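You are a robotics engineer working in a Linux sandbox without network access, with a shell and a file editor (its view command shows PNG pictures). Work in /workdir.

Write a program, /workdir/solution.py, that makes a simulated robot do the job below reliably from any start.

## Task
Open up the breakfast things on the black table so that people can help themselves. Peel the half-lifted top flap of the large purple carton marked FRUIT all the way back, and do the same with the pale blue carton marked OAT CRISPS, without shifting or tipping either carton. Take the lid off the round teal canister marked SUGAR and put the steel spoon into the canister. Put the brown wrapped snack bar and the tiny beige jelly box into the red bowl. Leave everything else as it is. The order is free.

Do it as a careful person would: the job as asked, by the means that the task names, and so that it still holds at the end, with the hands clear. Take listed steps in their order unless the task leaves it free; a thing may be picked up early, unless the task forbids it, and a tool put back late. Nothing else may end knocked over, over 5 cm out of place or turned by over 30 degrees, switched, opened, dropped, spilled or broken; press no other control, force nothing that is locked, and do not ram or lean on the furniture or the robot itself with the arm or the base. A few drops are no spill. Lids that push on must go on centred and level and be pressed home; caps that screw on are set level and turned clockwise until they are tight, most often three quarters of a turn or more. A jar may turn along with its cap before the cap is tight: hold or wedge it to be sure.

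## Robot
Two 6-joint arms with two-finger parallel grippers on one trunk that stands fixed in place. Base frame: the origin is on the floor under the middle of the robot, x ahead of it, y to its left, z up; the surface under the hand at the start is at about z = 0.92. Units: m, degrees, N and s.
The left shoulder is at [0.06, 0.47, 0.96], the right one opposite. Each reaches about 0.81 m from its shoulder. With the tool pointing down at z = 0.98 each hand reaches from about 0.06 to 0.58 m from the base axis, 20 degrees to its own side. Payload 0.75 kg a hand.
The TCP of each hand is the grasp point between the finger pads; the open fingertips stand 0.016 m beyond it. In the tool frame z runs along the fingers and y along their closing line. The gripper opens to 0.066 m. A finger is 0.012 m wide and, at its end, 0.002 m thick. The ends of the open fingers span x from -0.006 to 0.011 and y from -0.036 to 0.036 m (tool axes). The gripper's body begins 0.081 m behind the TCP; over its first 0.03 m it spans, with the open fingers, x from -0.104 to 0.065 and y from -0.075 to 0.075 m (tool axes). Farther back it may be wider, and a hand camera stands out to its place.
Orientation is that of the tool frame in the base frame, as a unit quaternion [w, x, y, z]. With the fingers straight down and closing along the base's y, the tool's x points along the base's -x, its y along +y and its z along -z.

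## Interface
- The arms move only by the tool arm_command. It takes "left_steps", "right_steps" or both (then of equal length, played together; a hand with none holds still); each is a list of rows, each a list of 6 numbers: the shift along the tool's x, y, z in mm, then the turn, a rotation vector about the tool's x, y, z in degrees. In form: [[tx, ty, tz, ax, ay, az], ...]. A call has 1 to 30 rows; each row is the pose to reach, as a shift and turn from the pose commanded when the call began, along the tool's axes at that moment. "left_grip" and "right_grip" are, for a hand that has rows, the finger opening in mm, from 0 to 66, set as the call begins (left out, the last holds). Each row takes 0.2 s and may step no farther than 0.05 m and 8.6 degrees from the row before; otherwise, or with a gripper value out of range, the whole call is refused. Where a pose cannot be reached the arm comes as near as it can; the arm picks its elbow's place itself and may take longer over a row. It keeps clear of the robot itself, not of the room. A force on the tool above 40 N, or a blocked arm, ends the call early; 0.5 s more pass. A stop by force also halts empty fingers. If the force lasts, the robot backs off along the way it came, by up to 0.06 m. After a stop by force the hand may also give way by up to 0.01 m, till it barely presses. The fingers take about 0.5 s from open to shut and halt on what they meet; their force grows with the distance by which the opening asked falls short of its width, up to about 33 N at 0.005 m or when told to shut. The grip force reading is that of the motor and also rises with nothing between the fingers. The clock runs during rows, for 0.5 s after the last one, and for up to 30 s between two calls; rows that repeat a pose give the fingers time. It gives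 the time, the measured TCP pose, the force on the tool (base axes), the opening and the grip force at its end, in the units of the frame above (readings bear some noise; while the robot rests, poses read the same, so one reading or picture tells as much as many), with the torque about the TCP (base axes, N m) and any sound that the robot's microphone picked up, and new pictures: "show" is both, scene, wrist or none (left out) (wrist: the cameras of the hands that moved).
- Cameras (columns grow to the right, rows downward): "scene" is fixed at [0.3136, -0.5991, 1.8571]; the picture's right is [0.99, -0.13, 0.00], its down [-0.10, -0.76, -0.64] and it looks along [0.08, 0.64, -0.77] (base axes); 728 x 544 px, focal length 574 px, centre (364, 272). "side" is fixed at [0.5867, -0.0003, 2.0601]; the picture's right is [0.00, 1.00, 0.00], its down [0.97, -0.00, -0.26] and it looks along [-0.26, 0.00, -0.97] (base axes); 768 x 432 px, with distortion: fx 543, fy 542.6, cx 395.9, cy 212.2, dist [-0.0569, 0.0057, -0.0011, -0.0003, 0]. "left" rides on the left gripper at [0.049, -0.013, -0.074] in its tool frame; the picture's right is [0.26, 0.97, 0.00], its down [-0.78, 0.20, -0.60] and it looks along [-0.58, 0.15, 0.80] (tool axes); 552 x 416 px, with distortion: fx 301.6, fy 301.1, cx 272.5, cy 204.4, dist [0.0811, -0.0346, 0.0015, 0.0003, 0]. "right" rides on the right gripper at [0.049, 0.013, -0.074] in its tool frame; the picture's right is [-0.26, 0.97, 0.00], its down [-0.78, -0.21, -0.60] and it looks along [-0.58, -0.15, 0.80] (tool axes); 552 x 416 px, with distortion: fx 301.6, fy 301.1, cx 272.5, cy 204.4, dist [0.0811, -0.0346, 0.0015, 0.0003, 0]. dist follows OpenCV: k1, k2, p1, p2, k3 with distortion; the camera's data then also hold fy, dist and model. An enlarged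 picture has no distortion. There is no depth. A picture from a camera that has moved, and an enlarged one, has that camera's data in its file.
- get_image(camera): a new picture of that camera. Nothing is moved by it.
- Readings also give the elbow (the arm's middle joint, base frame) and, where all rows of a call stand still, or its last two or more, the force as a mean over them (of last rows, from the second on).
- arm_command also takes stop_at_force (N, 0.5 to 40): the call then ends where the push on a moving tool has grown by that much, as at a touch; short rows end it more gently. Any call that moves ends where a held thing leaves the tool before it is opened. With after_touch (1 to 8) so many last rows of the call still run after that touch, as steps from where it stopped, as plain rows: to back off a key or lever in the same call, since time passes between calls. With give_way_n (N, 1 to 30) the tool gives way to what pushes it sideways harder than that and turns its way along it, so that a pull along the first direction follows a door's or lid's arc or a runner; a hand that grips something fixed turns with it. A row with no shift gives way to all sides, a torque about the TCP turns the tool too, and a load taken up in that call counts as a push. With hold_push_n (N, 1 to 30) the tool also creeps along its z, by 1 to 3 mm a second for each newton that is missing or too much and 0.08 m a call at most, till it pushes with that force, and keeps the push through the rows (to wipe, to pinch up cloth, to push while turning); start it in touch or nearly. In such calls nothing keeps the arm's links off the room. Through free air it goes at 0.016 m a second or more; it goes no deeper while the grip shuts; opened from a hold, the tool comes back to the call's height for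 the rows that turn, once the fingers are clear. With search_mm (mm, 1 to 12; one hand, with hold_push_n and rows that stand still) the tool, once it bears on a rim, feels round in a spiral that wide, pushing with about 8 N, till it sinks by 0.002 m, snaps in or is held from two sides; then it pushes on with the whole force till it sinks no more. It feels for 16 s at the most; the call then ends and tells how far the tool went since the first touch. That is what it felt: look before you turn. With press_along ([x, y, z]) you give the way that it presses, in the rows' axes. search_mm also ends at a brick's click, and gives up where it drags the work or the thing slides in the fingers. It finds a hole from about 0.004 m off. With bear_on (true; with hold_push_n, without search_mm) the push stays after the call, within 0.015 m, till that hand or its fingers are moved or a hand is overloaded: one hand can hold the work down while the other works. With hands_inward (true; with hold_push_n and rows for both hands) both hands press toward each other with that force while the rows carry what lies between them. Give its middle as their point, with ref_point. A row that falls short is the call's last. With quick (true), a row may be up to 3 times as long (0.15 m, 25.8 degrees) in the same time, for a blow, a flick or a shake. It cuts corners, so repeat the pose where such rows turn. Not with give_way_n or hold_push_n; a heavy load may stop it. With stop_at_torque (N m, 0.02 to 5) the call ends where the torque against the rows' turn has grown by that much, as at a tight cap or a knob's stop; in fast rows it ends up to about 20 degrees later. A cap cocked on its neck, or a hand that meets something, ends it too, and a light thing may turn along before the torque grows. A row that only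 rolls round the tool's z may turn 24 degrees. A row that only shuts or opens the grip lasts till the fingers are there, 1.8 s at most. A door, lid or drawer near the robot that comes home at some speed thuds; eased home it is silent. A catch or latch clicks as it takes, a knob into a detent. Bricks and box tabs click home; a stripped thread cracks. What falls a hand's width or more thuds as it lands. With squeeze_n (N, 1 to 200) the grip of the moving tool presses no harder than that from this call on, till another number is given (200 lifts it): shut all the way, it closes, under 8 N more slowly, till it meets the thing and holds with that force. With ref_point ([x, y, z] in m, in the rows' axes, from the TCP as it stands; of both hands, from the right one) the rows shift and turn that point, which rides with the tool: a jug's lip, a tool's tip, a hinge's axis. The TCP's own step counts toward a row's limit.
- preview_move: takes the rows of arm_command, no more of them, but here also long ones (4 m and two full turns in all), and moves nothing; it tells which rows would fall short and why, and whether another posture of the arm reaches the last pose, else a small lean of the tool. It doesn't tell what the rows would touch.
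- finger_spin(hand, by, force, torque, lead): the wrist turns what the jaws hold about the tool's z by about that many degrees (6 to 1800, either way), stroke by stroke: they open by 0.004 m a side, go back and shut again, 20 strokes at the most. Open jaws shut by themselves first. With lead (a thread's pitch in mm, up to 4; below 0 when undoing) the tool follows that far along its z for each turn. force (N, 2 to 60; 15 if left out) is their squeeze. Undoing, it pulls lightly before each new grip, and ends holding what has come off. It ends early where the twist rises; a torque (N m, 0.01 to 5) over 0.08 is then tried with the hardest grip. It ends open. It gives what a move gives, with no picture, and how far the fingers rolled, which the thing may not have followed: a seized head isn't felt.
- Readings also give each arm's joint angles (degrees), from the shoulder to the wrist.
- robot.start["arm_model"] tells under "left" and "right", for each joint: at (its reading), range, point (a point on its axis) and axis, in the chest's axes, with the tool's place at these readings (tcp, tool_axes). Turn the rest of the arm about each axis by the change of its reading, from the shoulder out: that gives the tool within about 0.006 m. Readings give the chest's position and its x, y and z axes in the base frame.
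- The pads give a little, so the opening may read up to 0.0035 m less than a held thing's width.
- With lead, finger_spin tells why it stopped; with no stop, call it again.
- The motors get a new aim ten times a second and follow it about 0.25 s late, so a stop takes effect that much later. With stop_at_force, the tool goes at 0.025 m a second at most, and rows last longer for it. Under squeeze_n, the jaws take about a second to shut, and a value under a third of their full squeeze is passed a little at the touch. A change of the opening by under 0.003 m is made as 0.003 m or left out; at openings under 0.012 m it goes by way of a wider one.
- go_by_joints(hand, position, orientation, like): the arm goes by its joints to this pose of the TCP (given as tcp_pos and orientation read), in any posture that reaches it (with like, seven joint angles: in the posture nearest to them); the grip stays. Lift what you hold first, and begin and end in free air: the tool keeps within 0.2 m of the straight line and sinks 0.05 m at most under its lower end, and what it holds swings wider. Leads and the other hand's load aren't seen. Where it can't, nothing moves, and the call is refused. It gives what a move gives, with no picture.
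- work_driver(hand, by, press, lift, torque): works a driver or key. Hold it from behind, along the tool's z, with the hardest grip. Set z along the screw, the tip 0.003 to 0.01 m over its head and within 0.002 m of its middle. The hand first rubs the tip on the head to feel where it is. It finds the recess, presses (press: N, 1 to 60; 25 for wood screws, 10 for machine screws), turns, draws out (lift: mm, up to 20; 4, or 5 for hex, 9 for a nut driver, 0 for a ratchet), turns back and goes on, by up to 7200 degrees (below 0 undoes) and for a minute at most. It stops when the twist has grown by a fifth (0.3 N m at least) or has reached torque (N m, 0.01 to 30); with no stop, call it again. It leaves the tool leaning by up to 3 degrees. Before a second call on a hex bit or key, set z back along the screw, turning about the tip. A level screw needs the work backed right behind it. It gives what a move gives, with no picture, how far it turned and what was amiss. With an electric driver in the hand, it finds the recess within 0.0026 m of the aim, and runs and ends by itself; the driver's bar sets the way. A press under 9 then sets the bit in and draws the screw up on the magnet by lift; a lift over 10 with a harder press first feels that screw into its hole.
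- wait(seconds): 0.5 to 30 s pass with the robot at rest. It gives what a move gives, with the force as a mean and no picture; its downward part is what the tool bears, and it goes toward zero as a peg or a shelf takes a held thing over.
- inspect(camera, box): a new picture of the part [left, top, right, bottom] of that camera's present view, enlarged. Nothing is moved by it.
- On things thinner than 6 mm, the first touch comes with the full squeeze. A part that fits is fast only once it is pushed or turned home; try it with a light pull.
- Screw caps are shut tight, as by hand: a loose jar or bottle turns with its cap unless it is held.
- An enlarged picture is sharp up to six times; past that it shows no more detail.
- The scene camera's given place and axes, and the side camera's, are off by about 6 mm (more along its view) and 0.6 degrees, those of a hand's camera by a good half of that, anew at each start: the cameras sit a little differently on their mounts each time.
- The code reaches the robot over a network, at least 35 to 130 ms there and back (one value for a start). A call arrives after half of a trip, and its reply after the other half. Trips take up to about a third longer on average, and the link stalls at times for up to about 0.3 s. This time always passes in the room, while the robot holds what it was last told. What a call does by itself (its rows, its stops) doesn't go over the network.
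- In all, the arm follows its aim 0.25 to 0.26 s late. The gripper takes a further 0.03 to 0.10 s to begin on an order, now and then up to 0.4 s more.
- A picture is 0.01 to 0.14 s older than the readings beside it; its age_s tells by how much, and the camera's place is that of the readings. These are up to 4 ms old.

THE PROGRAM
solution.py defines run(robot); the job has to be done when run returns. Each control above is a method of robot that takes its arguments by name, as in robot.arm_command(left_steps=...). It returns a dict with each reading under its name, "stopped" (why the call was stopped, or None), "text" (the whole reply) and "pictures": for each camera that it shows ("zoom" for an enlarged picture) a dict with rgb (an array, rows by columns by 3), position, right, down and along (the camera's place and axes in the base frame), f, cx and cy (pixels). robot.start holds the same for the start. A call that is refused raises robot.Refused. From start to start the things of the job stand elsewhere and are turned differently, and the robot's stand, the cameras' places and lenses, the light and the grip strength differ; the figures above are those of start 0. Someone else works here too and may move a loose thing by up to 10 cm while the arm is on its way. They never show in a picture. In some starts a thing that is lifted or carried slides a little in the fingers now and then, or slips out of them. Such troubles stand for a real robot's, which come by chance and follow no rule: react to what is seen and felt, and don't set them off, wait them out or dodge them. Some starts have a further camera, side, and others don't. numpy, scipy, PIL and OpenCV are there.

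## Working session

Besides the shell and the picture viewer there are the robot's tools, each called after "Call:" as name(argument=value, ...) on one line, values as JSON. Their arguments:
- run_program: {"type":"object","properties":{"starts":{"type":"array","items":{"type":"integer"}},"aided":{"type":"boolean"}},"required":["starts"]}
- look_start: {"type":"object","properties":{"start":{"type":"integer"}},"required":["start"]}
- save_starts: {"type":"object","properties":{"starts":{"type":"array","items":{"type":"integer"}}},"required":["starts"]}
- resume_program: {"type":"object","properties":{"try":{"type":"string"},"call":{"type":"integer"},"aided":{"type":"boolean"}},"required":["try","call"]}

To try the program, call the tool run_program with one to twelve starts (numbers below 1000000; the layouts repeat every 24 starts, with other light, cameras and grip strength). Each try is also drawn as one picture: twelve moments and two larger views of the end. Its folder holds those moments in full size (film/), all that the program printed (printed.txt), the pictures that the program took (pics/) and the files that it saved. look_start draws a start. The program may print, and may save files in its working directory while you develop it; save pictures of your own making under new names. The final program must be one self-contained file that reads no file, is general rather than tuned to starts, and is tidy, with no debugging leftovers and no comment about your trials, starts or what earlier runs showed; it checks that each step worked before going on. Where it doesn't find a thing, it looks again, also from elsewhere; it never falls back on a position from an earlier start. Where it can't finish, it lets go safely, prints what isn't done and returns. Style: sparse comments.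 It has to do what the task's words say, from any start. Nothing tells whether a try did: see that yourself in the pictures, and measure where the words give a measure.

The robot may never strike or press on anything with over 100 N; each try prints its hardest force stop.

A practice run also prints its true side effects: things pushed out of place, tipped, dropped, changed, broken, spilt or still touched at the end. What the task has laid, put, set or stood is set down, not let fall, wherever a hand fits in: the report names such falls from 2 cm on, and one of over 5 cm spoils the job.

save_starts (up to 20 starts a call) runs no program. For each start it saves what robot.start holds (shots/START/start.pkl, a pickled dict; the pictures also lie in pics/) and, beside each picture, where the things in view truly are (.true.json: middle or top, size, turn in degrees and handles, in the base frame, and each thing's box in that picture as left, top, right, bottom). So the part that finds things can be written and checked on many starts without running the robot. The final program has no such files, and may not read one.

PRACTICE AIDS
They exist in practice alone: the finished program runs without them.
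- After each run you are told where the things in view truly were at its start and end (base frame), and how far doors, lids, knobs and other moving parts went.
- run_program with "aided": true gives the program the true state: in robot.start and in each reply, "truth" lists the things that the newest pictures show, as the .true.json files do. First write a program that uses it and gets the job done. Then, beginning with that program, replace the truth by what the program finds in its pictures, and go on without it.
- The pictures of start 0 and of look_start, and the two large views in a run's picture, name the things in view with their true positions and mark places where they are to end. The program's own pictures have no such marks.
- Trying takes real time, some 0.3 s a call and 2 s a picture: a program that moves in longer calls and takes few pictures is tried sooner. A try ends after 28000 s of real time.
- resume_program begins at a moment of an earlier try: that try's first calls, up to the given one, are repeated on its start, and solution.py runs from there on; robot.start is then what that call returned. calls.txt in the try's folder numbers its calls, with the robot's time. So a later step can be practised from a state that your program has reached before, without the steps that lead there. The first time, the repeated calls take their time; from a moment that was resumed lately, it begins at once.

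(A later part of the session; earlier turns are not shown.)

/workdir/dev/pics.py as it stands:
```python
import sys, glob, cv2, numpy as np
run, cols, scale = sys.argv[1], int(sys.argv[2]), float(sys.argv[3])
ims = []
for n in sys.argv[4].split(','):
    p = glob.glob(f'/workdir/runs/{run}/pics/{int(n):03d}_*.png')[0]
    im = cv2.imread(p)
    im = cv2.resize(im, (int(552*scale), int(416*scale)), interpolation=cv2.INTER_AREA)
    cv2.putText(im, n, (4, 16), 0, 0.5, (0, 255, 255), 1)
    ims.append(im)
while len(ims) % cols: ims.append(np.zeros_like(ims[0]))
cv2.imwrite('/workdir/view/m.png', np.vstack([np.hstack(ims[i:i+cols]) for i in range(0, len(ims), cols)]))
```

View /workdir/view/m.png

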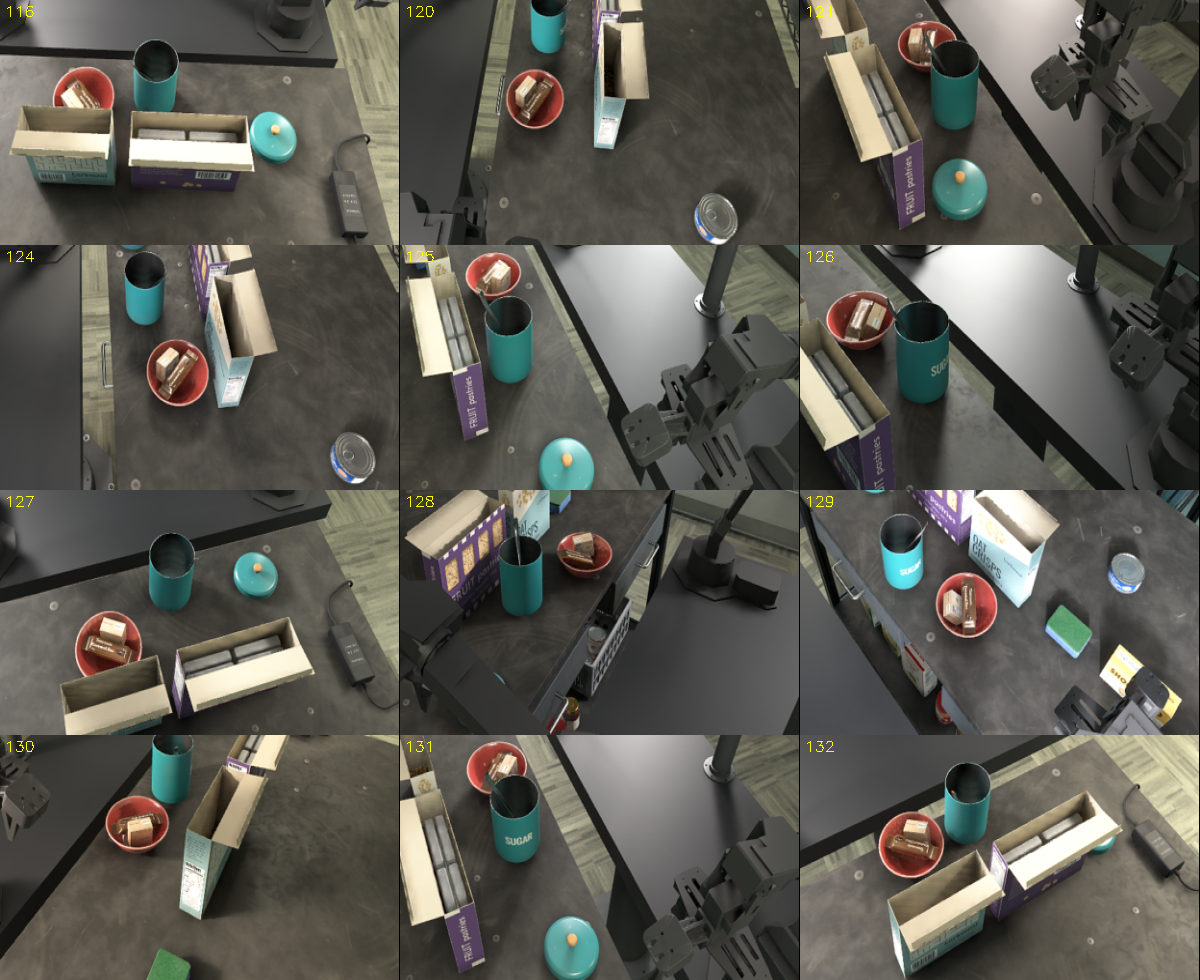

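Call:
run_program(starts=[133,134,135,136,137,138,139,140,141,142,143,144])

```text
start 133: the program ran to its end; ended at 433 s after 361 calls; force stops 0; side effects: none; picture: runs/039_start133/film.png
truly, at the start (base frame, m): pastry box flap middle [0.552, 0.127, 1.13], turned to 39.6 degrees (shut 0.0, open 170.0); oat cereal box flap middle [0.552, -0.123, 1.135], turned to 39.8 degrees (shut 0.0, open 170.0); canister middle [0.334, 0.085, 0.987], turned 7.0 degrees; spoon middle [0.388, 0.254, 0.929], turned 86.0 degrees; snack bar middle [0.339, -0.218, 0.931], turned 15.0 degrees; bowl middle [0.39, -0.093, 0.946], turned -90.0 degrees; jelly box middle [0.45, -0.263, 0.945], turned -94.0 degrees; sponge middle [0.57, -0.495, 0.936]; raisin box middle [0.347, -0.788, 0.987], turned 0.0 degrees; camera power brick middle [0.595, 0.385, 0.935], turned -90.0 degrees; lid middle [0.334, 0.085, 1.063], turned 7.0 degrees; shortbread box middle [0.583, -0.675, 0.957], turned -87.0 degrees; can of soup middle [0.478, -0.79, 0.975], turned -70.0 degrees; pastry pack middle [0.539, 0.181, 0.994], turned -90.0 degrees; right table drawer middle [0.425, -0.58, 0.781], slid to 0.0 (shut 0.0, open 0.33); camera mains cord middle [0.416, 0.474, 0.761]
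truly, at the end (base frame, m): pastry box flap middle [0.606, 0.127, 1.118], turned to 168.7 degrees (shut 0.0, open 170.0); oat cereal box flap middle [0.603, -0.123, 1.124], turned to 170.0 degrees (shut 0.0, open 170.0); canister middle [0.334, 0.085, 0.987], turned 7.0 degrees; spoon middle [0.346, 0.071, 1.009], turned 100.0 degrees; snack bar middle [0.389, -0.091, 0.962], turned 46.0 degrees; bowl middle [0.39, -0.093, 0.946], turned -90.0 degrees; jelly box middle [0.412, -0.112, 0.964], turned -134.0 degrees; lid middle [0.48, 0.291, 0.942], turned 67.0 degrees; sponge middle [0.57, -0.495, 0.936]; raisin box middle [0.347, -0.788, 0.987], turned 0.0 degrees; camera power brick middle [0.595, 0.385, 0.935], turned -90.0 degrees; shortbread box middle [0.583, -0.675, 0.957], turned -87.0 degrees; pastry pack middle [0.539, 0.181, 0.994], turned -90.0 degrees; camera mains cord middle [0.416, 0.474, 0.761]; can of soup middle [0.478, -0.79, 0.975], turned -70.0 degrees; right table drawer middle [0.425, -0.58, 0.781], slid to 0.0 (shut 0.0, open 0.33)
truly, parts that move: pastry box flap turns from 0 (shut) to 170 (open) degrees: 39.6 at the start, 39.6 to 168.7 on the way, 168.7 at the end; oat cereal box flap turns from 0 (shut) to 170 (open) degrees: 39.8 at the start, 39.8 to 170 on the way, 170 at the end; right table drawer slides from 0 (shut) to 330 (open) mm: 0 at the start, 0 to 0 on the way, 0 at the end; left table drawer slides from 0 (shut) to 330 (open) mm: 0 at the start, 0 to 0 on the way, 0 at the end
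All done.

start 134: the program ran to its end; ended at 440 s after 363 calls; force stops 0; side effects: none; picture: runs/039_start134/film.png
truly, at the start (base frame, m): pastry box flap middle [0.602, 0.103, 1.13], turned to 39.6 degrees (shut 0.0, open 170.0); oat cereal box flap middle [0.602, -0.147, 1.135], turned to 39.8 degrees (shut 0.0, open 170.0); canister middle [0.425, 0.034, 0.987], turned -165.0 degrees; spoon middle [0.458, 0.192, 0.929], turned -40.0 degrees; snack bar middle [0.437, -0.284, 0.931], turned 100.0 degrees; bowl middle [0.44, -0.117, 0.946], turned -90.0 degrees; jelly box middle [0.505, -0.362, 0.945], turned 65.0 degrees; sponge middle [0.62, -0.545, 0.936]; raisin box middle [0.397, -0.838, 0.987], turned 0.0 degrees; camera power brick middle [0.645, 0.335, 0.935], turned -90.0 degrees; camera mains cord middle [0.466, 0.424, 0.761]; right table drawer middle [0.475, -0.63, 0.781], slid to 0.0 (shut 0.0, open 0.33)
truly, at the end (base frame, m): pastry box flap middle [0.657, 0.103, 1.117], turned to 170.0 degrees (shut 0.0, open 170.0); oat cereal box flap middle [0.652, -0.147, 1.125], turned to 168.1 degrees (shut 0.0, open 170.0); canister middle [0.425, 0.034, 0.987], turned -165.0 degrees; spoon middle [0.435, 0.017, 1.008], turned 119.0 degrees; snack bar middle [0.441, -0.123, 0.962], turned 48.0 degrees; bowl middle [0.441, -0.117, 0.946], turned -90.0 degrees; jelly box middle [0.418, -0.098, 0.964], turned 44.0 degrees; lid middle [0.439, 0.333, 0.942], turned -145.0 degrees; sponge middle [0.62, -0.545, 0.936]; raisin box middle [0.397, -0.838, 0.987], turned 0.0 degrees; camera power brick middle [0.645, 0.335, 0.935], turned -90.0 degrees; camera mains cord middle [0.466, 0.424, 0.761]
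truly, parts that move: pastry box flap turns from 0 (shut) to 170 (open) degrees: 39.6 at the start, 39.6 to 170 on the way, 170 at the end; oat cereal box flap turns from 0 (shut) to 170 (open) degrees: 39.8 at the start, 39.8 to 168.1 on the way, 168.1 at the end; right table drawer slides from 0 (shut) to 330 (open) mm: 0 at the start, 0 to 0 on the way, 0 at the end; left table drawer slides from 0 (shut) to 330 (open) mm: 0 at the start, 0 to 0 on the way, 0 at the end
Setback: the bar has moved
All done.

start 135: the program ran to its end; ended at 458 s after 379 calls; force stops 0; side effects: none; picture: runs/039_start135/film.png
truly, at the start (base frame, m): pastry box flap middle [0.552, 0.142, 1.13], turned to 39.6 degrees (shut 0.0, open 170.0); oat cereal box flap middle [0.552, -0.108, 1.135], turned to 39.8 degrees (shut 0.0, open 170.0); canister middle [0.331, 0.101, 0.987], turned 86.0 degrees; spoon middle [0.405, 0.287, 0.929], turned -170.0 degrees; snack bar middle [0.354, -0.209, 0.931], turned -158.0 degrees; bowl middle [0.394, -0.048, 0.946], turned -88.0 degrees; jelly box middle [0.354, -0.291, 0.945], turned 61.0 degrees; raisin box middle [0.347, -0.688, 0.987], turned 0.0 degrees; can of soup middle [0.478, -0.69, 0.975], turned -70.0 degrees; sponge middle [0.57, -0.395, 0.936]; shortbread box middle [0.583, -0.575, 0.957], turned -87.0 degrees; camera power brick middle [0.595, 0.485, 0.935], turned -90.0 degrees; lid middle [0.331, 0.101, 1.063], turned 86.0 degrees; rice cake box middle [0.365, -0.816, 1.005], turned -96.0 degrees; right table drawer middle [0.425, -0.48, 0.781], slid to 0.0 (shut 0.0, open 0.33); pastry pack middle [0.539, 0.196, 0.994], turned -90.0 degrees
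truly, at the end (base frame, m): pastry box flap middle [0.606, 0.142, 1.117], turned to 170.0 degrees (shut 0.0, open 170.0); oat cereal box flap middle [0.603, -0.109, 1.124], turned to 170.0 degrees (shut 0.0, open 170.0); canister middle [0.331, 0.101, 0.987], turned 86.0 degrees; spoon middle [0.346, 0.074, 1.014], turned 121.0 degrees; snack bar middle [0.39, -0.045, 0.963], turned 44.0 degrees; bowl middle [0.394, -0.047, 0.946], turned -88.0 degrees; jelly box middle [0.414, -0.069, 0.952], turned 44.0 degrees; lid middle [0.457, 0.412, 0.942], turned 146.0 degrees; raisin box middle [0.347, -0.688, 0.987], turned 0.0 degrees; can of soup middle [0.478, -0.69, 0.975], turned -70.0 degrees; sponge middle [0.57, -0.395, 0.936]; shortbread box middle [0.583, -0.575, 0.957], turned -87.0 degrees; camera power brick middle [0.595, 0.485, 0.935], turned -90.0 degrees; rice cake box middle [0.365, -0.816, 1.005], turned -96.0 degrees; pastry pack middle [0.539, 0.196, 0.994], turned -90.0 degrees; right table drawer middle [0.425, -0.48, 0.781], slid to 0.0 (shut 0.0, open 0.33)
truly, parts that move: pastry box flap turns from 0 (shut) to 170 (open) degrees: 39.6 at the start, 39.6 to 170 on the way, 170 at the end; oat cereal box flap turns from 0 (shut) to 170 (open) degrees: 39.8 at the start, 39.8 to 170 on the way, 170 at the end; right table drawer slides from 0 (shut) to 330 (open) mm: 0 at the start, 0 to 0 on the way, 0 at the end; left table drawer slides from 0 (shut) to 330 (open) mm: 0 at the start, 0 to 0 on the way, 0 at the end
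Setback: the jelly has moved
All done.

start 136: the program ran to its end; ended at 436 s after 365 calls; force stops 0; side effects: none; picture: runs/039_start136/film.png
truly, at the start (base frame, m): pastry box flap middle [0.552, 0.115, 1.13], turned to 39.6 degrees (shut 0.0, open 170.0); oat cereal box flap middle [0.552, -0.135, 1.135], turned to 39.8 degrees (shut 0.0, open 170.0); canister middle [0.448, 0.057, 0.987], turned -175.0 degrees; spoon middle [0.335, 0.251, 0.929], turned 140.0 degrees; snack bar middle [0.453, -0.32, 0.931], turned -2.0 degrees; bowl middle [0.372, -0.104, 0.946], turned -6.0 degrees; jelly box middle [0.485, -0.383, 0.945], turned 67.0 degrees; sponge middle [0.57, -0.495, 0.936]; raisin box middle [0.347, -0.788, 0.987], turned 0.0 degrees; camera power brick middle [0.595, 0.385, 0.935], turned -90.0 degrees; shortbread box middle [0.583, -0.675, 0.957], turned -87.0 degrees; can of soup middle [0.478, -0.79, 0.975], turned -70.0 degrees; right table drawer middle [0.425, -0.58, 0.781], slid to 0.0 (shut 0.0, open 0.33); camera mains cord middle [0.416, 0.474, 0.761]; pastry pack middle [0.561, 0.169, 0.994], turned -90.0 degrees; oat cereal box middle [0.55, -0.135, 1.019], turned -90.0 degrees
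truly, at the end (base frame, m): pastry box flap middle [0.606, 0.115, 1.117], turned to 170.0 degrees (shut 0.0, open 170.0); oat cereal box flap middle [0.602, -0.135, 1.124], turned to 170.0 degrees (shut 0.0, open 170.0); canister middle [0.448, 0.058, 0.987], turned -175.0 degrees; spoon middle [0.464, 0.037, 1.012], turned 157.0 degrees; snack bar middle [0.372, -0.102, 0.963], turned 45.0 degrees; bowl middle [0.372, -0.104, 0.946], turned -6.0 degrees; jelly box middle [0.396, -0.123, 0.963], turned 44.0 degrees; lid middle [0.456, 0.3, 0.942], turned -155.0 degrees; sponge middle [0.57, -0.495, 0.936]; raisin box middle [0.347, -0.788, 0.987], turned 0.0 degrees; camera power brick middle [0.595, 0.385, 0.935], turned -90.0 degrees; shortbread box middle [0.583, -0.675, 0.957], turned -87.0 degrees; can of soup middle [0.478, -0.79, 0.975], turned -70.0 degrees; camera mains cord middle [0.416, 0.474, 0.761]; right table drawer middle [0.425, -0.58, 0.781], slid to 0.0 (shut 0.0, open 0.33); pastry pack middle [0.561, 0.169, 0.994], turned -90.0 degrees
truly, parts that move: pastry box flap turns from 0 (shut) to 170 (open) degrees: 39.6 at the start, 39.6 to 170 on the way, 170 at the end; oat cereal box flap turns from 0 (shut) to 170 (open) degrees: 39.8 at the start, 39.8 to 170 on the way, 170 at the end; right table drawer slides from 0 (shut) to 330 (open) mm: 0 at the start, 0 to 0 on the way, 0 at the end; left table drawer slides from 0 (shut) to 330 (open) mm: 0 at the start, 0 to 0 on the way, 0 at the end
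All done.

start 137: the program ran to its end; ended at 420 s after 364 calls; force stops 0; side effects: none; picture: runs/039_start137/film.png
truly, at the start (base frame, m): pastry box flap middle [0.572, 0.13, 1.13], turned to 39.6 degrees (shut 0.0, open 170.0); oat cereal box flap middle [0.572, -0.12, 1.135], turned to 39.8 degrees (shut 0.0, open 170.0); canister middle [0.45, 0.082, 0.987], turned 177.0 degrees; spoon middle [0.399, 0.253, 0.929], turned 39.0 degrees; snack bar middle [0.372, -0.253, 0.931], turned 160.0 degrees; bowl middle [0.41, -0.09, 0.946], turned -90.0 degrees; jelly box middle [0.592, -0.272, 0.945], turned -64.0 degrees; raisin box middle [0.397, -0.738, 0.987], turned 0.0 degrees; sponge middle [0.62, -0.445, 0.936]; can of soup middle [0.528, -0.74, 0.975], turned -70.0 degrees; camera power brick middle [0.645, 0.435, 0.935], turned -90.0 degrees; pastry pack middle [0.559, 0.184, 0.994], turned -90.0 degrees; shortbread box middle [0.633, -0.625, 0.957], turned -87.0 degrees; right table drawer middle [0.475, -0.53, 0.781], slid to 0.0 (shut 0.0, open 0.33); lid middle [0.45, 0.082, 1.063], turned 177.0 degrees; pastry pack middle [0.581, 0.184, 0.994], turned -90.0 degrees
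truly, at the end (base frame, m): pastry box flap middle [0.626, 0.13, 1.118], turned to 168.7 degrees (shut 0.0, open 170.0); oat cereal box flap middle [0.622, -0.12, 1.124], turned to 170.0 degrees (shut 0.0, open 170.0); canister middle [0.449, 0.081, 0.987], turned 176.0 degrees; spoon middle [0.464, 0.066, 1.009], turned 135.0 degrees; snack bar middle [0.406, -0.084, 0.962], turned -132.0 degrees; bowl middle [0.408, -0.089, 0.946], turned -91.0 degrees; jelly box middle [0.432, -0.109, 0.952], turned -130.0 degrees; raisin box middle [0.397, -0.738, 0.987], turned 0.0 degrees; lid middle [0.541, 0.338, 0.942], turned -164.0 degrees; sponge middle [0.62, -0.445, 0.936]; can of soup middle [0.528, -0.74, 0.975], turned -70.0 degrees; camera power brick middle [0.645, 0.435, 0.935], turned -90.0 degrees; pastry pack middle [0.559, 0.184, 0.994], turned -90.0 degrees; shortbread box middle [0.633, -0.625, 0.957], turned -87.0 degrees; right table drawer middle [0.475, -0.53, 0.781], slid to 0.0 (shut 0.0, open 0.33); pastry pack middle [0.581, 0.184, 0.994], turned -90.0 degrees
truly, parts that move: pastry box flap turns from 0 (shut) to 170 (open) degrees: 39.6 at the start, 39.6 to 168.7 on the way, 168.7 at the end; oat cereal box flap turns from 0 (shut) to 170 (open) degrees: 39.8 at the start, 39.8 to 170 on the way, 170 at the end; right table drawer slides from 0 (shut) to 330 (open) mm: 0 at the start, 0 to 0 on the way, 0 at the end; left table drawer slides from 0 (shut) to 330 (open) mm: 0 at the start, 0 to 0 on the way, 0 at the end
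Setback: the bar has moved
Setback: the bar has moved
Setback: the bar has moved
All done.

start 138: the program ran to its end; ended at 446 s after 376 calls; force stops 0; side effects: none; picture: runs/039_start138/film.png
truly, at the start (base frame, m): pastry box flap middle [0.552, 0.157, 1.13], turned to 39.6 degrees (shut 0.0, open 170.0); oat cereal box flap middle [0.552, -0.093, 1.135], turned to 39.8 degrees (shut 0.0, open 170.0); canister middle [0.423, 0.093, 0.987], turned -168.0 degrees; spoon middle [0.347, 0.266, 0.929], turned -1.0 degrees; snack bar middle [0.359, -0.23, 0.931], turned 161.0 degrees; bowl middle [0.329, -0.099, 0.946], turned 94.0 degrees; jelly box middle [0.551, -0.311, 0.945], turned 104.0 degrees; sponge middle [0.57, -0.495, 0.936]; raisin box middle [0.347, -0.788, 0.987], turned 0.0 degrees; camera power brick middle [0.595, 0.385, 0.935], turned -90.0 degrees; shortbread box middle [0.583, -0.675, 0.957], turned -87.0 degrees; pastry pack middle [0.561, 0.211, 0.994], turned -90.0 degrees; can of soup middle [0.478, -0.79, 0.975], turned -70.0 degrees; lid middle [0.423, 0.093, 1.063], turned -168.0 degrees; right table drawer middle [0.425, -0.58, 0.781], slid to 0.0 (shut 0.0, open 0.33); camera mains cord middle [0.416, 0.474, 0.761]
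truly, at the end (base frame, m): pastry box flap middle [0.606, 0.157, 1.117], turned to 170.0 degrees (shut 0.0, open 170.0); oat cereal box flap middle [0.602, -0.093, 1.125], turned to 168.9 degrees (shut 0.0, open 170.0); canister middle [0.423, 0.093, 0.987], turned -168.0 degrees; spoon middle [0.445, 0.074, 1.013], turned 136.0 degrees; snack bar middle [0.335, -0.1, 0.962], turned -121.0 degrees; bowl middle [0.331, -0.099, 0.946], turned 94.0 degrees; jelly box middle [0.306, -0.085, 0.961], turned -124.0 degrees; lid middle [0.377, 0.37, 0.942], turned -148.0 degrees; sponge middle [0.57, -0.495, 0.936]; raisin box middle [0.347, -0.788, 0.987], turned 0.0 degrees; camera power brick middle [0.595, 0.385, 0.935], turned -90.0 degrees; pastry pack middle [0.539, 0.211, 0.994], turned -90.0 degrees; pastry pack middle [0.561, 0.211, 0.994], turned -90.0 degrees; shortbread box middle [0.583, -0.675, 0.957], turned -87.0 degrees; can of soup middle [0.478, -0.79, 0.975], turned -70.0 degrees; right table drawer middle [0.425, -0.58, 0.781], slid to 0.0 (shut 0.0, open 0.33)
truly, parts that move: pastry box flap turns from 0 (shut) to 170 (open) degrees: 39.6 at the start, 39.6 to 170 on the way, 170 at the end; oat cereal box flap turns from 0 (shut) to 170 (open) degrees: 39.8 at the start, 39.8 to 168.9 on the way, 168.9 at the end; right table drawer slides from 0 (shut) to 330 (open) mm: 0 at the start, 0 to 0 on the way, 0 at the end; left table drawer slides from 0 (shut) to 330 (open) mm: 0 at the start, 0 to 0 on the way, 0 at the end
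Setback: the bar is not in view
All done.

start 139: the program ran to its end; ended at 427 s after 359 calls; force stops 0; side effects: none; picture: runs/039_start139/film.png
truly, at the start (base frame, m): pastry box flap middle [0.552, 0.14, 1.13], turned to 39.6 degrees (shut 0.0, open 170.0); oat cereal box flap middle [0.552, -0.11, 1.135], turned to 39.8 degrees (shut 0.0, open 170.0); canister middle [0.367, 0.075, 0.987], turned 75.0 degrees; spoon middle [0.446, 0.327, 0.929], turned 162.0 degrees; snack bar middle [0.425, -0.322, 0.931], turned -159.0 degrees; bowl middle [0.39, -0.08, 0.946], turned -90.0 degrees; jelly box middle [0.46, -0.2, 0.945], turned -119.0 degrees; raisin box middle [0.347, -0.588, 0.987], turned 0.0 degrees; can of soup middle [0.478, -0.59, 0.975], turned -70.0 degrees; rice cake box middle [0.365, -0.716, 1.005], turned -96.0 degrees; shortbread box middle [0.583, -0.475, 0.957], turned -87.0 degrees; camera power brick middle [0.595, 0.585, 0.935], turned -90.0 degrees; can of vegetables middle [0.52, -0.725, 0.961], turned -90.0 degrees; sponge middle [0.57, -0.295, 0.936]; pastry pack middle [0.539, 0.194, 0.994], turned -90.0 degrees; right table drawer middle [0.425, -0.38, 0.781], slid to 0.0 (shut 0.0, open 0.33)
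truly, at the end (base frame, m): pastry box flap middle [0.607, 0.14, 1.117], turned to 170.0 degrees (shut 0.0, open 170.0); oat cereal box flap middle [0.602, -0.11, 1.124], turned to 170.0 degrees (shut 0.0, open 170.0); canister middle [0.367, 0.075, 0.987], turned 75.0 degrees; spoon middle [0.389, 0.075, 1.009], turned -179.0 degrees; snack bar middle [0.389, -0.076, 0.963], turned -135.0 degrees; bowl middle [0.39, -0.08, 0.946], turned -90.0 degrees; jelly box middle [0.408, -0.1, 0.957], turned -132.0 degrees; raisin box middle [0.347, -0.588, 0.987], turned 0.0 degrees; can of soup middle [0.478, -0.59, 0.975], turned -70.0 degrees; rice cake box middle [0.365, -0.716, 1.005], turned -96.0 degrees; lid middle [0.359, 0.242, 0.942], turned 95.0 degrees; shortbread box middle [0.583, -0.475, 0.957], turned -87.0 degrees; camera power brick middle [0.595, 0.585, 0.935], turned -90.0 degrees; can of vegetables middle [0.52, -0.725, 0.961], turned -90.0 degrees; sponge middle [0.57, -0.295, 0.936]; pastry pack middle [0.539, 0.194, 0.994], turned -90.0 degrees
truly, parts that move: pastry box flap turns from 0 (shut) to 170 (open) degrees: 39.6 at the start, 39.6 to 170 on the way, 170 at the end; oat cereal box flap turns from 0 (shut) to 170 (open) degrees: 39.8 at the start, 39.8 to 170 on the way, 170 at the end; right table drawer slides from 0 (shut) to 330 (open) mm: 0 at the start, 0 to 0 on the way, 0 at the end; left table drawer slides from 0 (shut) to 330 (open) mm: 0 at the start, 0 to 0 on the way, 0 at the end
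All done.

start 140: the program ran to its end; ended at 435 s after 363 calls; force stops 0; side effects: none; picture: runs/039_start140/film.png
truly, at the start (base frame, m): pastry box flap middle [0.552, 0.119, 1.13], turned to 39.6 degrees (shut 0.0, open 170.0); oat cereal box flap middle [0.552, -0.131, 1.135], turned to 39.8 degrees (shut 0.0, open 170.0); canister middle [0.372, 0.051, 0.987], turned -102.0 degrees; spoon middle [0.314, 0.237, 0.929], turned 63.0 degrees; snack bar middle [0.411, -0.335, 0.931], turned -76.0 degrees; bowl middle [0.408, -0.126, 0.946], turned 80.0 degrees; jelly box middle [0.623, -0.27, 0.945], turned -72.0 degrees; raisin box middle [0.347, -0.688, 0.987], turned 0.0 degrees; can of soup middle [0.478, -0.69, 0.975], turned -70.0 degrees; sponge middle [0.57, -0.395, 0.936]; shortbread box middle [0.583, -0.575, 0.957], turned -87.0 degrees; camera power brick middle [0.595, 0.485, 0.935], turned -90.0 degrees; rice cake box middle [0.365, -0.816, 1.005], turned -96.0 degrees; right table drawer middle [0.425, -0.48, 0.781], slid to 0.0 (shut 0.0, open 0.33); pastry pack middle [0.539, 0.173, 0.994], turned -90.0 degrees; camera mains cord middle [0.416, 0.574, 0.761]
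truly, at the end (base frame, m): pastry box flap middle [0.606, 0.119, 1.117], turned to 170.0 degrees (shut 0.0, open 170.0); oat cereal box flap middle [0.603, -0.132, 1.124], turned to 170.0 degrees (shut 0.0, open 170.0); canister middle [0.371, 0.05, 0.987], turned -101.0 degrees; spoon middle [0.383, 0.029, 1.01], turned 121.0 degrees; snack bar middle [0.405, -0.127, 0.961], turned -137.0 degrees; bowl middle [0.408, -0.127, 0.946], turned 81.0 degrees; jelly box middle [0.431, -0.148, 0.96], turned -145.0 degrees; raisin box middle [0.347, -0.688, 0.987], turned 0.0 degrees; lid middle [0.452, 0.334, 0.942], turned -65.0 degrees; can of soup middle [0.478, -0.69, 0.975], turned -70.0 degrees; sponge middle [0.57, -0.395, 0.936]; shortbread box middle [0.583, -0.575, 0.957], turned -87.0 degrees; camera power brick middle [0.595, 0.485, 0.935], turned -90.0 degrees; rice cake box middle [0.365, -0.816, 1.005], turned -96.0 degrees; right table drawer middle [0.425, -0.48, 0.781], slid to 0.0 (shut 0.0, open 0.33); pastry pack middle [0.539, 0.173, 0.994], turned -90.0 degrees
truly, parts that move: pastry box flap turns from 0 (shut) to 170 (open) degrees: 39.6 at the start, 39.6 to 170 on the way, 170 at the end; oat cereal box flap turns from 0 (shut) to 170 (open) degrees: 39.8 at the start, 39.8 to 170 on the way, 170 at the end; right table drawer slides from 0 (shut) to 330 (open) mm: 0 at the start, 0 to 0 on the way, 0 at the end; left table drawer slides from 0 (shut) to 330 (open) mm: 0 at the start, 0 to 0 on the way, 0 at the end
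All done.

start 141: the program ran to its end; ended at 563 s after 421 calls; force stops 0; side effects: none; picture: runs/039_start141/film.png
truly, at the start (base frame, m): pastry box flap middle [0.602, 0.149, 1.13], turned to 39.6 degrees (shut 0.0, open 170.0); oat cereal box flap middle [0.602, -0.101, 1.135], turned to 39.8 degrees (shut 0.0, open 170.0); canister middle [0.385, 0.081, 0.987], turned 176.0 degrees; spoon middle [0.4, 0.25, 0.929], turned 153.0 degrees; snack bar middle [0.397, -0.324, 0.931], turned 137.0 degrees; bowl middle [0.446, -0.09, 0.946], turned -167.0 degrees; jelly box middle [0.671, -0.203, 0.945], turned 8.0 degrees; sponge middle [0.62, -0.545, 0.936]; lid middle [0.385, 0.081, 1.063], turned 176.0 degrees; raisin box middle [0.397, -0.838, 0.987], turned 0.0 degrees; pastry pack middle [0.589, 0.203, 0.994], turned -90.0 degrees; camera power brick middle [0.645, 0.335, 0.935], turned -90.0 degrees; camera mains cord middle [0.466, 0.424, 0.761]; right table drawer middle [0.475, -0.63, 0.781], slid to 0.0 (shut 0.0, open 0.33)
truly, at the end (base frame, m): pastry box flap middle [0.657, 0.149, 1.117], turned to 170.0 degrees (shut 0.0, open 170.0); oat cereal box flap middle [0.652, -0.101, 1.124], turned to 170.0 degrees (shut 0.0, open 170.0); canister middle [0.384, 0.08, 0.987], turned 176.0 degrees; spoon middle [0.398, 0.07, 1.008], turned 102.0 degrees; snack bar middle [0.444, -0.085, 0.962], turned -132.0 degrees; bowl middle [0.445, -0.089, 0.946], turned -167.0 degrees; jelly box middle [0.466, -0.109, 0.963], turned -137.0 degrees; lid middle [0.438, 0.341, 0.942], turned -164.0 degrees; sponge middle [0.62, -0.545, 0.936]; raisin box middle [0.397, -0.838, 0.987], turned 0.0 degrees; pastry pack middle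 [0.589, 0.203, 0.994], turned -90.0 degrees; camera power brick middle [0.645, 0.335, 0.935], turned -90.0 degrees; camera mains cord middle [0.466, 0.424, 0.761]; pastry pack middle [0.611, 0.203, 0.994], turned -90.0 degrees
truly, parts that move: pastry box flap turns from 0 (shut) to 170 (open) degrees: 39.6 at the start, 39.6 to 170 on the way, 170 at the end; oat cereal box flap turns from 0 (shut) to 170 (open) degrees: 39.8 at the start, 39.8 to 170 on the way, 170 at the end; right table drawer slides from 0 (shut) to 330 (open) mm: 0 at the start, 0 to 0 on the way, 0 at the end; left table drawer slides from 0 (shut) to 330 (open) mm: 0 at the start, 0 to 0 on the way, 0 at the end
All done.

start 142: the program ran to its end; ended at 448 s after 369 calls; force stops 0; side effects: none; picture: runs/039_start142/film.png
truly, at the start (base frame, m): pastry box flap middle [0.552, 0.184, 1.13], turned to 39.6 degrees (shut 0.0, open 170.0); oat cereal box flap middle [0.552, -0.066, 1.135], turned to 39.8 degrees (shut 0.0, open 170.0); canister middle [0.442, 0.108, 0.987], turned -6.0 degrees; spoon middle [0.41, 0.274, 0.929], turned 46.0 degrees; snack bar middle [0.402, -0.305, 0.931], turned 38.0 degrees; bowl middle [0.426, -0.059, 0.946], turned -80.0 degrees; jelly box middle [0.5, -0.227, 0.945], turned -80.0 degrees; sponge middle [0.57, -0.495, 0.936]; raisin box middle [0.347, -0.788, 0.987], turned 0.0 degrees; pastry pack middle [0.539, 0.238, 0.994], turned -90.0 degrees; camera power brick middle [0.595, 0.385, 0.935], turned -90.0 degrees; pastry pack middle [0.561, 0.238, 0.994], turned -90.0 degrees; lid middle [0.442, 0.108, 1.063], turned -6.0 degrees; shortbread box middle [0.583, -0.675, 0.957], turned -87.0 degrees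; can of soup middle [0.478, -0.79, 0.975], turned -70.0 degrees; pastry box middle [0.55, 0.184, 1.015], turned -90.0 degrees
truly, at the end (base frame, m): pastry box flap middle [0.607, 0.184, 1.117], turned to 170.0 degrees (shut 0.0, open 170.0); oat cereal box flap middle [0.602, -0.066, 1.124], turned to 170.0 degrees (shut 0.0, open 170.0); canister middle [0.443, 0.109, 0.987], turned -6.0 degrees; spoon middle [0.457, 0.09, 1.011], turned 159.0 degrees; snack bar middle [0.422, -0.055, 0.962], turned 42.0 degrees; bowl middle [0.426, -0.058, 0.946], turned -78.0 degrees; jelly box middle [0.445, -0.078, 0.962], turned -135.0 degrees; lid middle [0.359, 0.374, 0.942], turned 15.0 degrees; sponge middle [0.57, -0.495, 0.936]; raisin box middle [0.347, -0.788, 0.987], turned 0.0 degrees; pastry pack middle [0.539, 0.238, 0.994], turned -90.0 degrees; camera power brick middle [0.595, 0.385, 0.935], turned -90.0 degrees; pastry pack middle [0.561, 0.238, 0.994], turned -90.0 degrees; shortbread box middle [0.583, -0.675, 0.957], turned -87.0 degrees; can of soup middle [0.478, -0.79, 0.975], turned -70.0 degrees; pastry box middle [0.55, 0.184, 1.015], turned -90.0 degrees
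truly, parts that move: pastry box flap turns from 0 (shut) to 170 (open) degrees: 39.6 at the start, 39.6 to 170 on the way, 170 at the end; oat cereal box flap turns from 0 (shut) to 170 (open) degrees: 39.8 at the start, 39.8 to 170 on the way, 170 at the end; right table drawer slides from 0 (shut) to 330 (open) mm: 0 at the start, 0 to 0 on the way, 0 at the end; left table drawer slides from 0 (shut) to 330 (open) mm: 0 at the start, 0 to 0 on the way, 0 at the end
Setback: the jelly has moved
All done.

start 143: the program ran to its end; ended at 450 s after 367 calls; force stops 0; side effects: none; picture: runs/039_start143/film.png
truly, at the start (base frame, m): pastry box flap middle [0.552, 0.096, 1.13], turned to 39.6 degrees (shut 0.0, open 170.0); oat cereal box flap middle [0.552, -0.154, 1.135], turned to 39.8 degrees (shut 0.0, open 170.0); canister middle [0.389, 0.038, 0.987], turned -171.0 degrees; spoon middle [0.369, 0.174, 0.929], turned 23.0 degrees; snack bar middle [0.312, -0.378, 0.931], turned 89.0 degrees; bowl middle [0.353, -0.133, 0.946], turned 80.0 degrees; jelly box middle [0.589, -0.309, 0.945], turned 173.0 degrees; sponge middle [0.57, -0.595, 0.936]; camera power brick middle [0.595, 0.285, 0.935], turned -90.0 degrees; camera mains cord middle [0.416, 0.374, 0.761]; oat cereal box middle [0.55, -0.154, 1.019], turned -90.0 degrees; pastry pack middle [0.561, 0.15, 0.994], turned -90.0 degrees; right table drawer middle [0.425, -0.68, 0.781], slid to 0.0 (shut 0.0, open 0.33)
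truly, at the end (base frame, m): pastry box flap middle [0.607, 0.095, 1.118], turned to 169.4 degrees (shut 0.0, open 170.0); oat cereal box flap middle [0.604, -0.154, 1.124], turned to 170.0 degrees (shut 0.0, open 170.0); canister middle [0.388, 0.037, 0.987], turned -171.0 degrees; spoon middle [0.403, 0.02, 1.011], turned 159.0 degrees; snack bar middle [0.352, -0.131, 0.961], turned 44.0 degrees; bowl middle [0.353, -0.133, 0.946], turned 81.0 degrees; jelly box middle [0.373, -0.154, 0.964], turned -136.0 degrees; lid middle [0.362, 0.281, 0.942], turned -151.0 degrees; sponge middle [0.57, -0.595, 0.936]; camera power brick middle [0.595, 0.285, 0.935], turned -90.0 degrees; camera mains cord middle [0.416, 0.374, 0.761]; oat cereal box middle [0.551, -0.154, 1.019], turned -89.0 degrees; pastry pack middle [0.54, 0.15, 0.994], turned -90.0 degrees
truly, parts that move: pastry box flap turns from 0 (shut) to 170 (open) degrees: 39.6 at the start, 39.6 to 169.4 on the way, 169.4 at the end; oat cereal box flap turns from 0 (shut) to 170 (open) degrees: 39.8 at the start, 39.8 to 170 on the way, 170 at the end; right table drawer slides from 0 (shut) to 330 (open) mm: 0 at the start, 0 to 0 on the way, 0 at the end; left table drawer slides from 0 (shut) to 330 (open) mm: 0 at the start, 0 to 0 on the way, 0 at the end
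All done.

start 144: the program ran to its end; ended at 456 s after 363 calls; force stops 0; side effects: none; picture: runs/039_start144/film.png
truly, at the start (base frame, m): pastry box flap middle [0.552, 0.208, 1.13], turned to 39.6 degrees (shut 0.0, open 170.0); oat cereal box flap middle [0.552, -0.042, 1.135], turned to 39.8 degrees (shut 0.0, open 170.0); canister middle [0.386, 0.162, 0.987], turned 76.0 degrees; spoon middle [0.343, 0.324, 0.929], turned 164.0 degrees; snack bar middle [0.341, -0.225, 0.931], turned 60.0 degrees; bowl middle [0.364, -0.055, 0.946], turned 172.0 degrees; jelly box middle [0.565, -0.3, 0.945], turned -176.0 degrees; lid middle [0.386, 0.162, 1.063], turned 76.0 degrees; sponge middle [0.57, -0.495, 0.936]; pastry pack middle [0.539, 0.262, 0.994], turned -90.0 degrees; raisin box middle [0.347, -0.788, 0.987], turned 0.0 degrees; camera power brick middle [0.595, 0.385, 0.935], turned -90.0 degrees; pastry box middle [0.55, 0.208, 1.015], turned -90.0 degrees; shortbread box middle [0.583, -0.675, 0.957], turned -87.0 degrees; can of soup middle [0.478, -0.79, 0.975], turned -70.0 degrees; right table drawer middle [0.425, -0.58, 0.781], slid to 0.0 (shut 0.0, open 0.33)
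truly, at the end (base frame, m): pastry box flap middle [0.607, 0.208, 1.117], turned to 170.0 degrees (shut 0.0, open 170.0); oat cereal box flap middle [0.602, -0.042, 1.124], turned to 170.0 degrees (shut 0.0, open 170.0); canister middle [0.386, 0.162, 0.987], turned 76.0 degrees; spoon middle [0.381, 0.134, 1.01], turned 51.0 degrees; snack bar middle [0.37, -0.057, 0.962], turned 60.0 degrees; bowl middle [0.365, -0.056, 0.946], turned 173.0 degrees; jelly box middle [0.341, -0.042, 0.961], turned -122.0 degrees; lid middle [0.424, 0.396, 0.952], turned 105.0 degrees; sponge middle [0.57, -0.495, 0.936]; pastry pack middle [0.539, 0.262, 0.994], turned -90.0 degrees; raisin box middle [0.347, -0.788, 0.987], turned 0.0 degrees; pastry pack middle [0.561, 0.262, 0.994], turned -90.0 degrees; camera power brick middle [0.596, 0.385, 0.935], turned -90.0 degrees; pastry box middle [0.55, 0.208, 1.015], turned -90.0 degrees; camera mains cord middle [0.416, 0.476, 0.777]; shortbread box middle [0.583, -0.675, 0.957], turned -87.0 degrees
truly, parts that move: pastry box flap turns from 0 (shut) to 170 (open) degrees: 39.6 at the start, 39.6 to 170 on the way, 170 at the end; oat cereal box flap turns from 0 (shut) to 170 (open) degrees: 39.8 at the start, 39.8 to 170 on the way, 170 at the end; right table drawer slides from 0 (shut) to 330 (open) mm: 0 at the start, 0 to 0 on the way, 0 at the end; left table drawer slides from 0 (shut) to 330 (open) mm: 0 at the start, 0 to 0 on the way, 0 at the end
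Setback: the spoon has turned in the fingers
All done.
```

```bash
cd /workdir; ls runs/039_start144/pics | tail -32 | tr '\n' ' '; echo; ls runs/039_start137/pics | sed -n 8,45p | tr '\n' ' '; cat dev/t_lid.py
```

```text
348_scene.json 348_scene.png 349_side.json 349_side.png 352_left.json 352_left.png 353_scene.json 353_scene.png 354_side.json 354_side.png 356_scene.json 356_scene.png 357_side.json 357_side.png 359_left.json 359_left.png 360_scene.json 360_scene.png 361_side.json 361_side.png 375_left.json 375_left.png 376_scene.json 376_scene.png 377_side.json 377_side.png 392_left.json 392_left.png 393_scene.json 393_scene.png 394_side.json 394_side.png 
000_side.png 002_left.json 002_left.png 006_right.json 006_right.png 009_scene.json 009_scene.png 010_side.json 010_side.png 012_left.json 012_left.png 015_left.json 015_left.png 017_left.json 017_left.png 021_right.json 021_right.png 024_right.json 024_right.png 026_right.json 026_right.png 027_scene.json 027_scene.png 028_side.json 028_side.png 030_right.json 030_right.png 031_scene.json 031_scene.png 032_side.json 032_side.png 034_right.json 034_right.png 035_scene.json 035_scene.png 036_side.json 036_side.png 038_right.json import sys;sys.path.insert(0,'/workdir/dev')
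from replay import *
import replay
def state(d,n):
    replay.rdir=lambda s:'/workdir/runs/'+d
    J0,views,names,_=restore(0,studies(0)[0]);J0.world.study(views,names);clutter=J0.world.clutter(views,.066)
    J,views,names,truth=restore(0,n);J.world.study(views,names);J.clutter=clutter
    return J
if __name__=='__main__':
    ims=[]
    for a in sys.argv[1:]:
        d,n=a.split(':');J=state(d,int(n));arm=J.arms['left'];P,C=J.clutter
        R=J.rests(arm,J.target('lid'),'table');S={tuple(np.round(w[1][0][:2],2)):round(c,2) for c,w in R};print(d,{tuple(map(float,k)):float(v) for k,v in S.items()})
        im=cv2.applyColorMap(np.uint8(np.clip(C*25/6,0,1)*255),cv2.COLORMAP_VIRIDIS)[...,::-1];im=cv2.resize(im,None,fx=5,fy=5,interpolation=0)
        px=lambda p:np.int32((p[...,:2]-P[0,0,:2])[...,::-1]*500)
        for t in J.things.values(): cv2.polylines(im,[cv2.convexHull(px(t.outline()))],True,(255,0,0),1)
        for k in S: cv2.circle(im,tuple(px(np.array(k))),27,(255,255,255),1)
        ims.append(im)
    mont(ims,'view/m.png',2,1)
```

View /workdir/runs/039_start144/film.png

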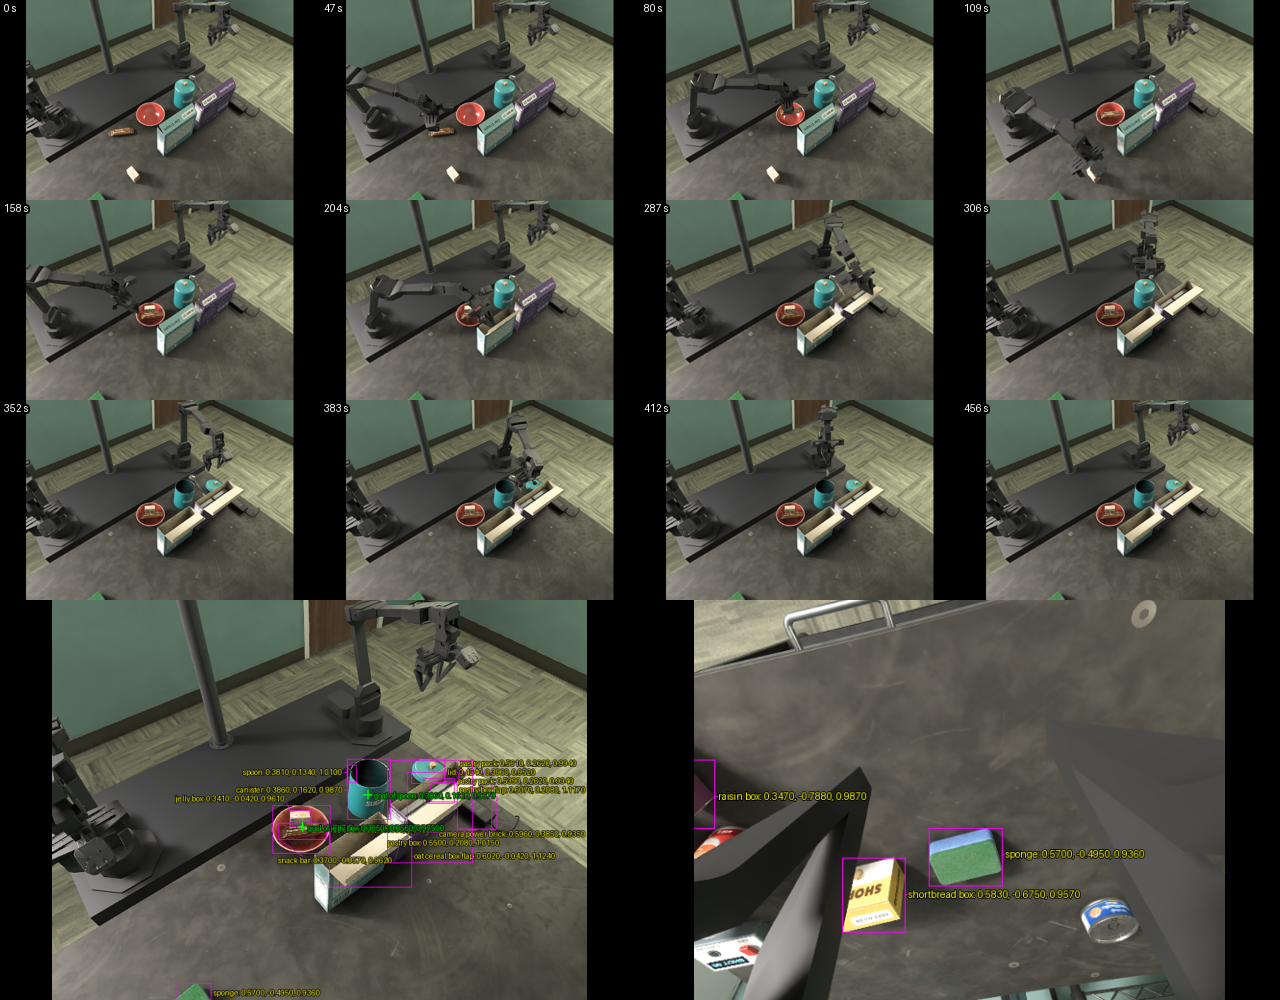

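```bash
cd /workdir; python3 - <<'E'
import cv2,numpy as np,glob
d='runs/039_start144/pics/'
a=[cv2.resize(np.uint8(np.clip(cv2.imread(f)[170:420,440:690]*1.6,0,255)),None,fx=2,fy=2,interpolation=cv2.INTER_CUBIC) for f in (d+'000_side.png',d+'394_side.png')]
L=sorted(glob.glob(d+'*_left.png'));print([l[-12:-9] for l in L])
b=[cv2.resize(cv2.imread(f),(500,377)) for f in L if 300<int(f[-12:-9])<340][:2]
cv2.imwrite('view/m.png',np.vstack([np.hstack(a),np.hstack(b)]))
E
```

```text
['000', '002', '012', '015', '017', '213', '223', '267', '273', '280', '314', '322', '326', '333', '352', '359', '375', '392']
```

View /workdir/view/m.png

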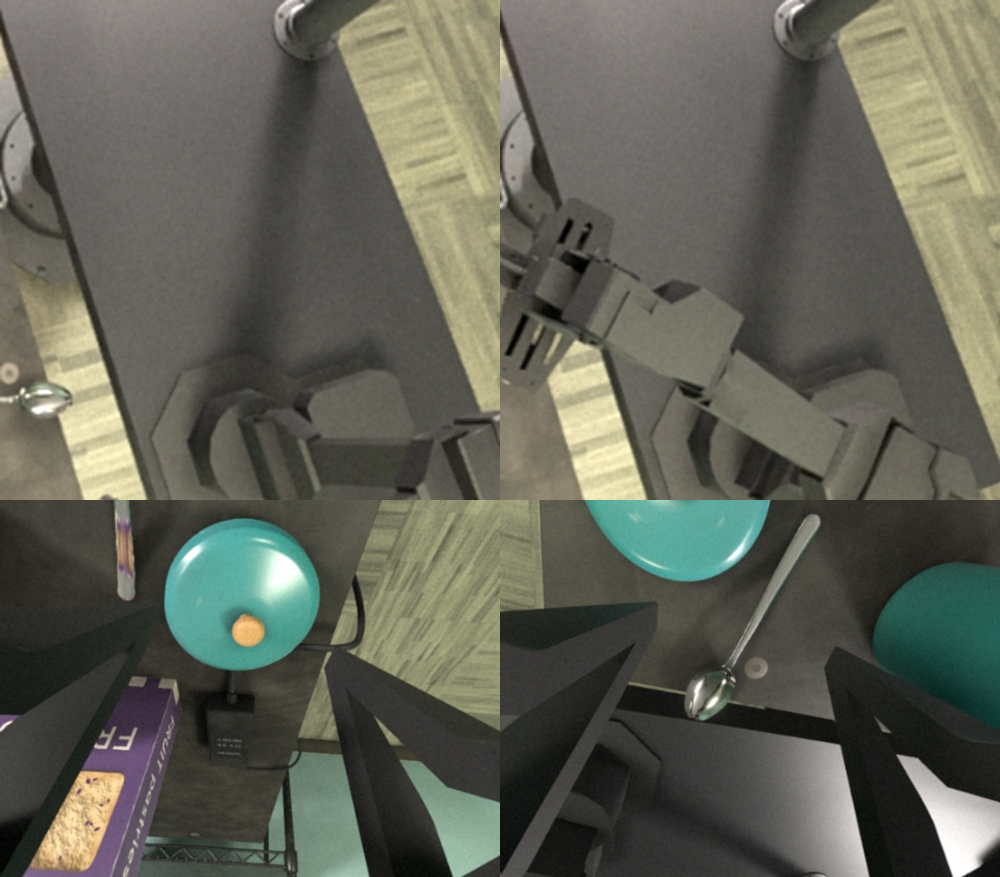

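```bash
cd /workdir; ls runs/039_start137/pics | grep right.png | tr '\n' ' '; python3 dev/pics.py 039_start137 4 0.55 $(ls runs/039_start137/pics | grep right.png | sed -n 6,13p | cut -c1-3 | paste -sd,)
```

```text
000_right.png 006_right.png 021_right.png 024_right.png 026_right.png 030_right.png 034_right.png 038_right.png 042_right.png 050_right.png 069_right.png 077_right.png 094_right.png 103_right.png 111_right.png 131_right.png 138_right.png 153_right.png 159_right.png 170_right.png 212_right.png 
```

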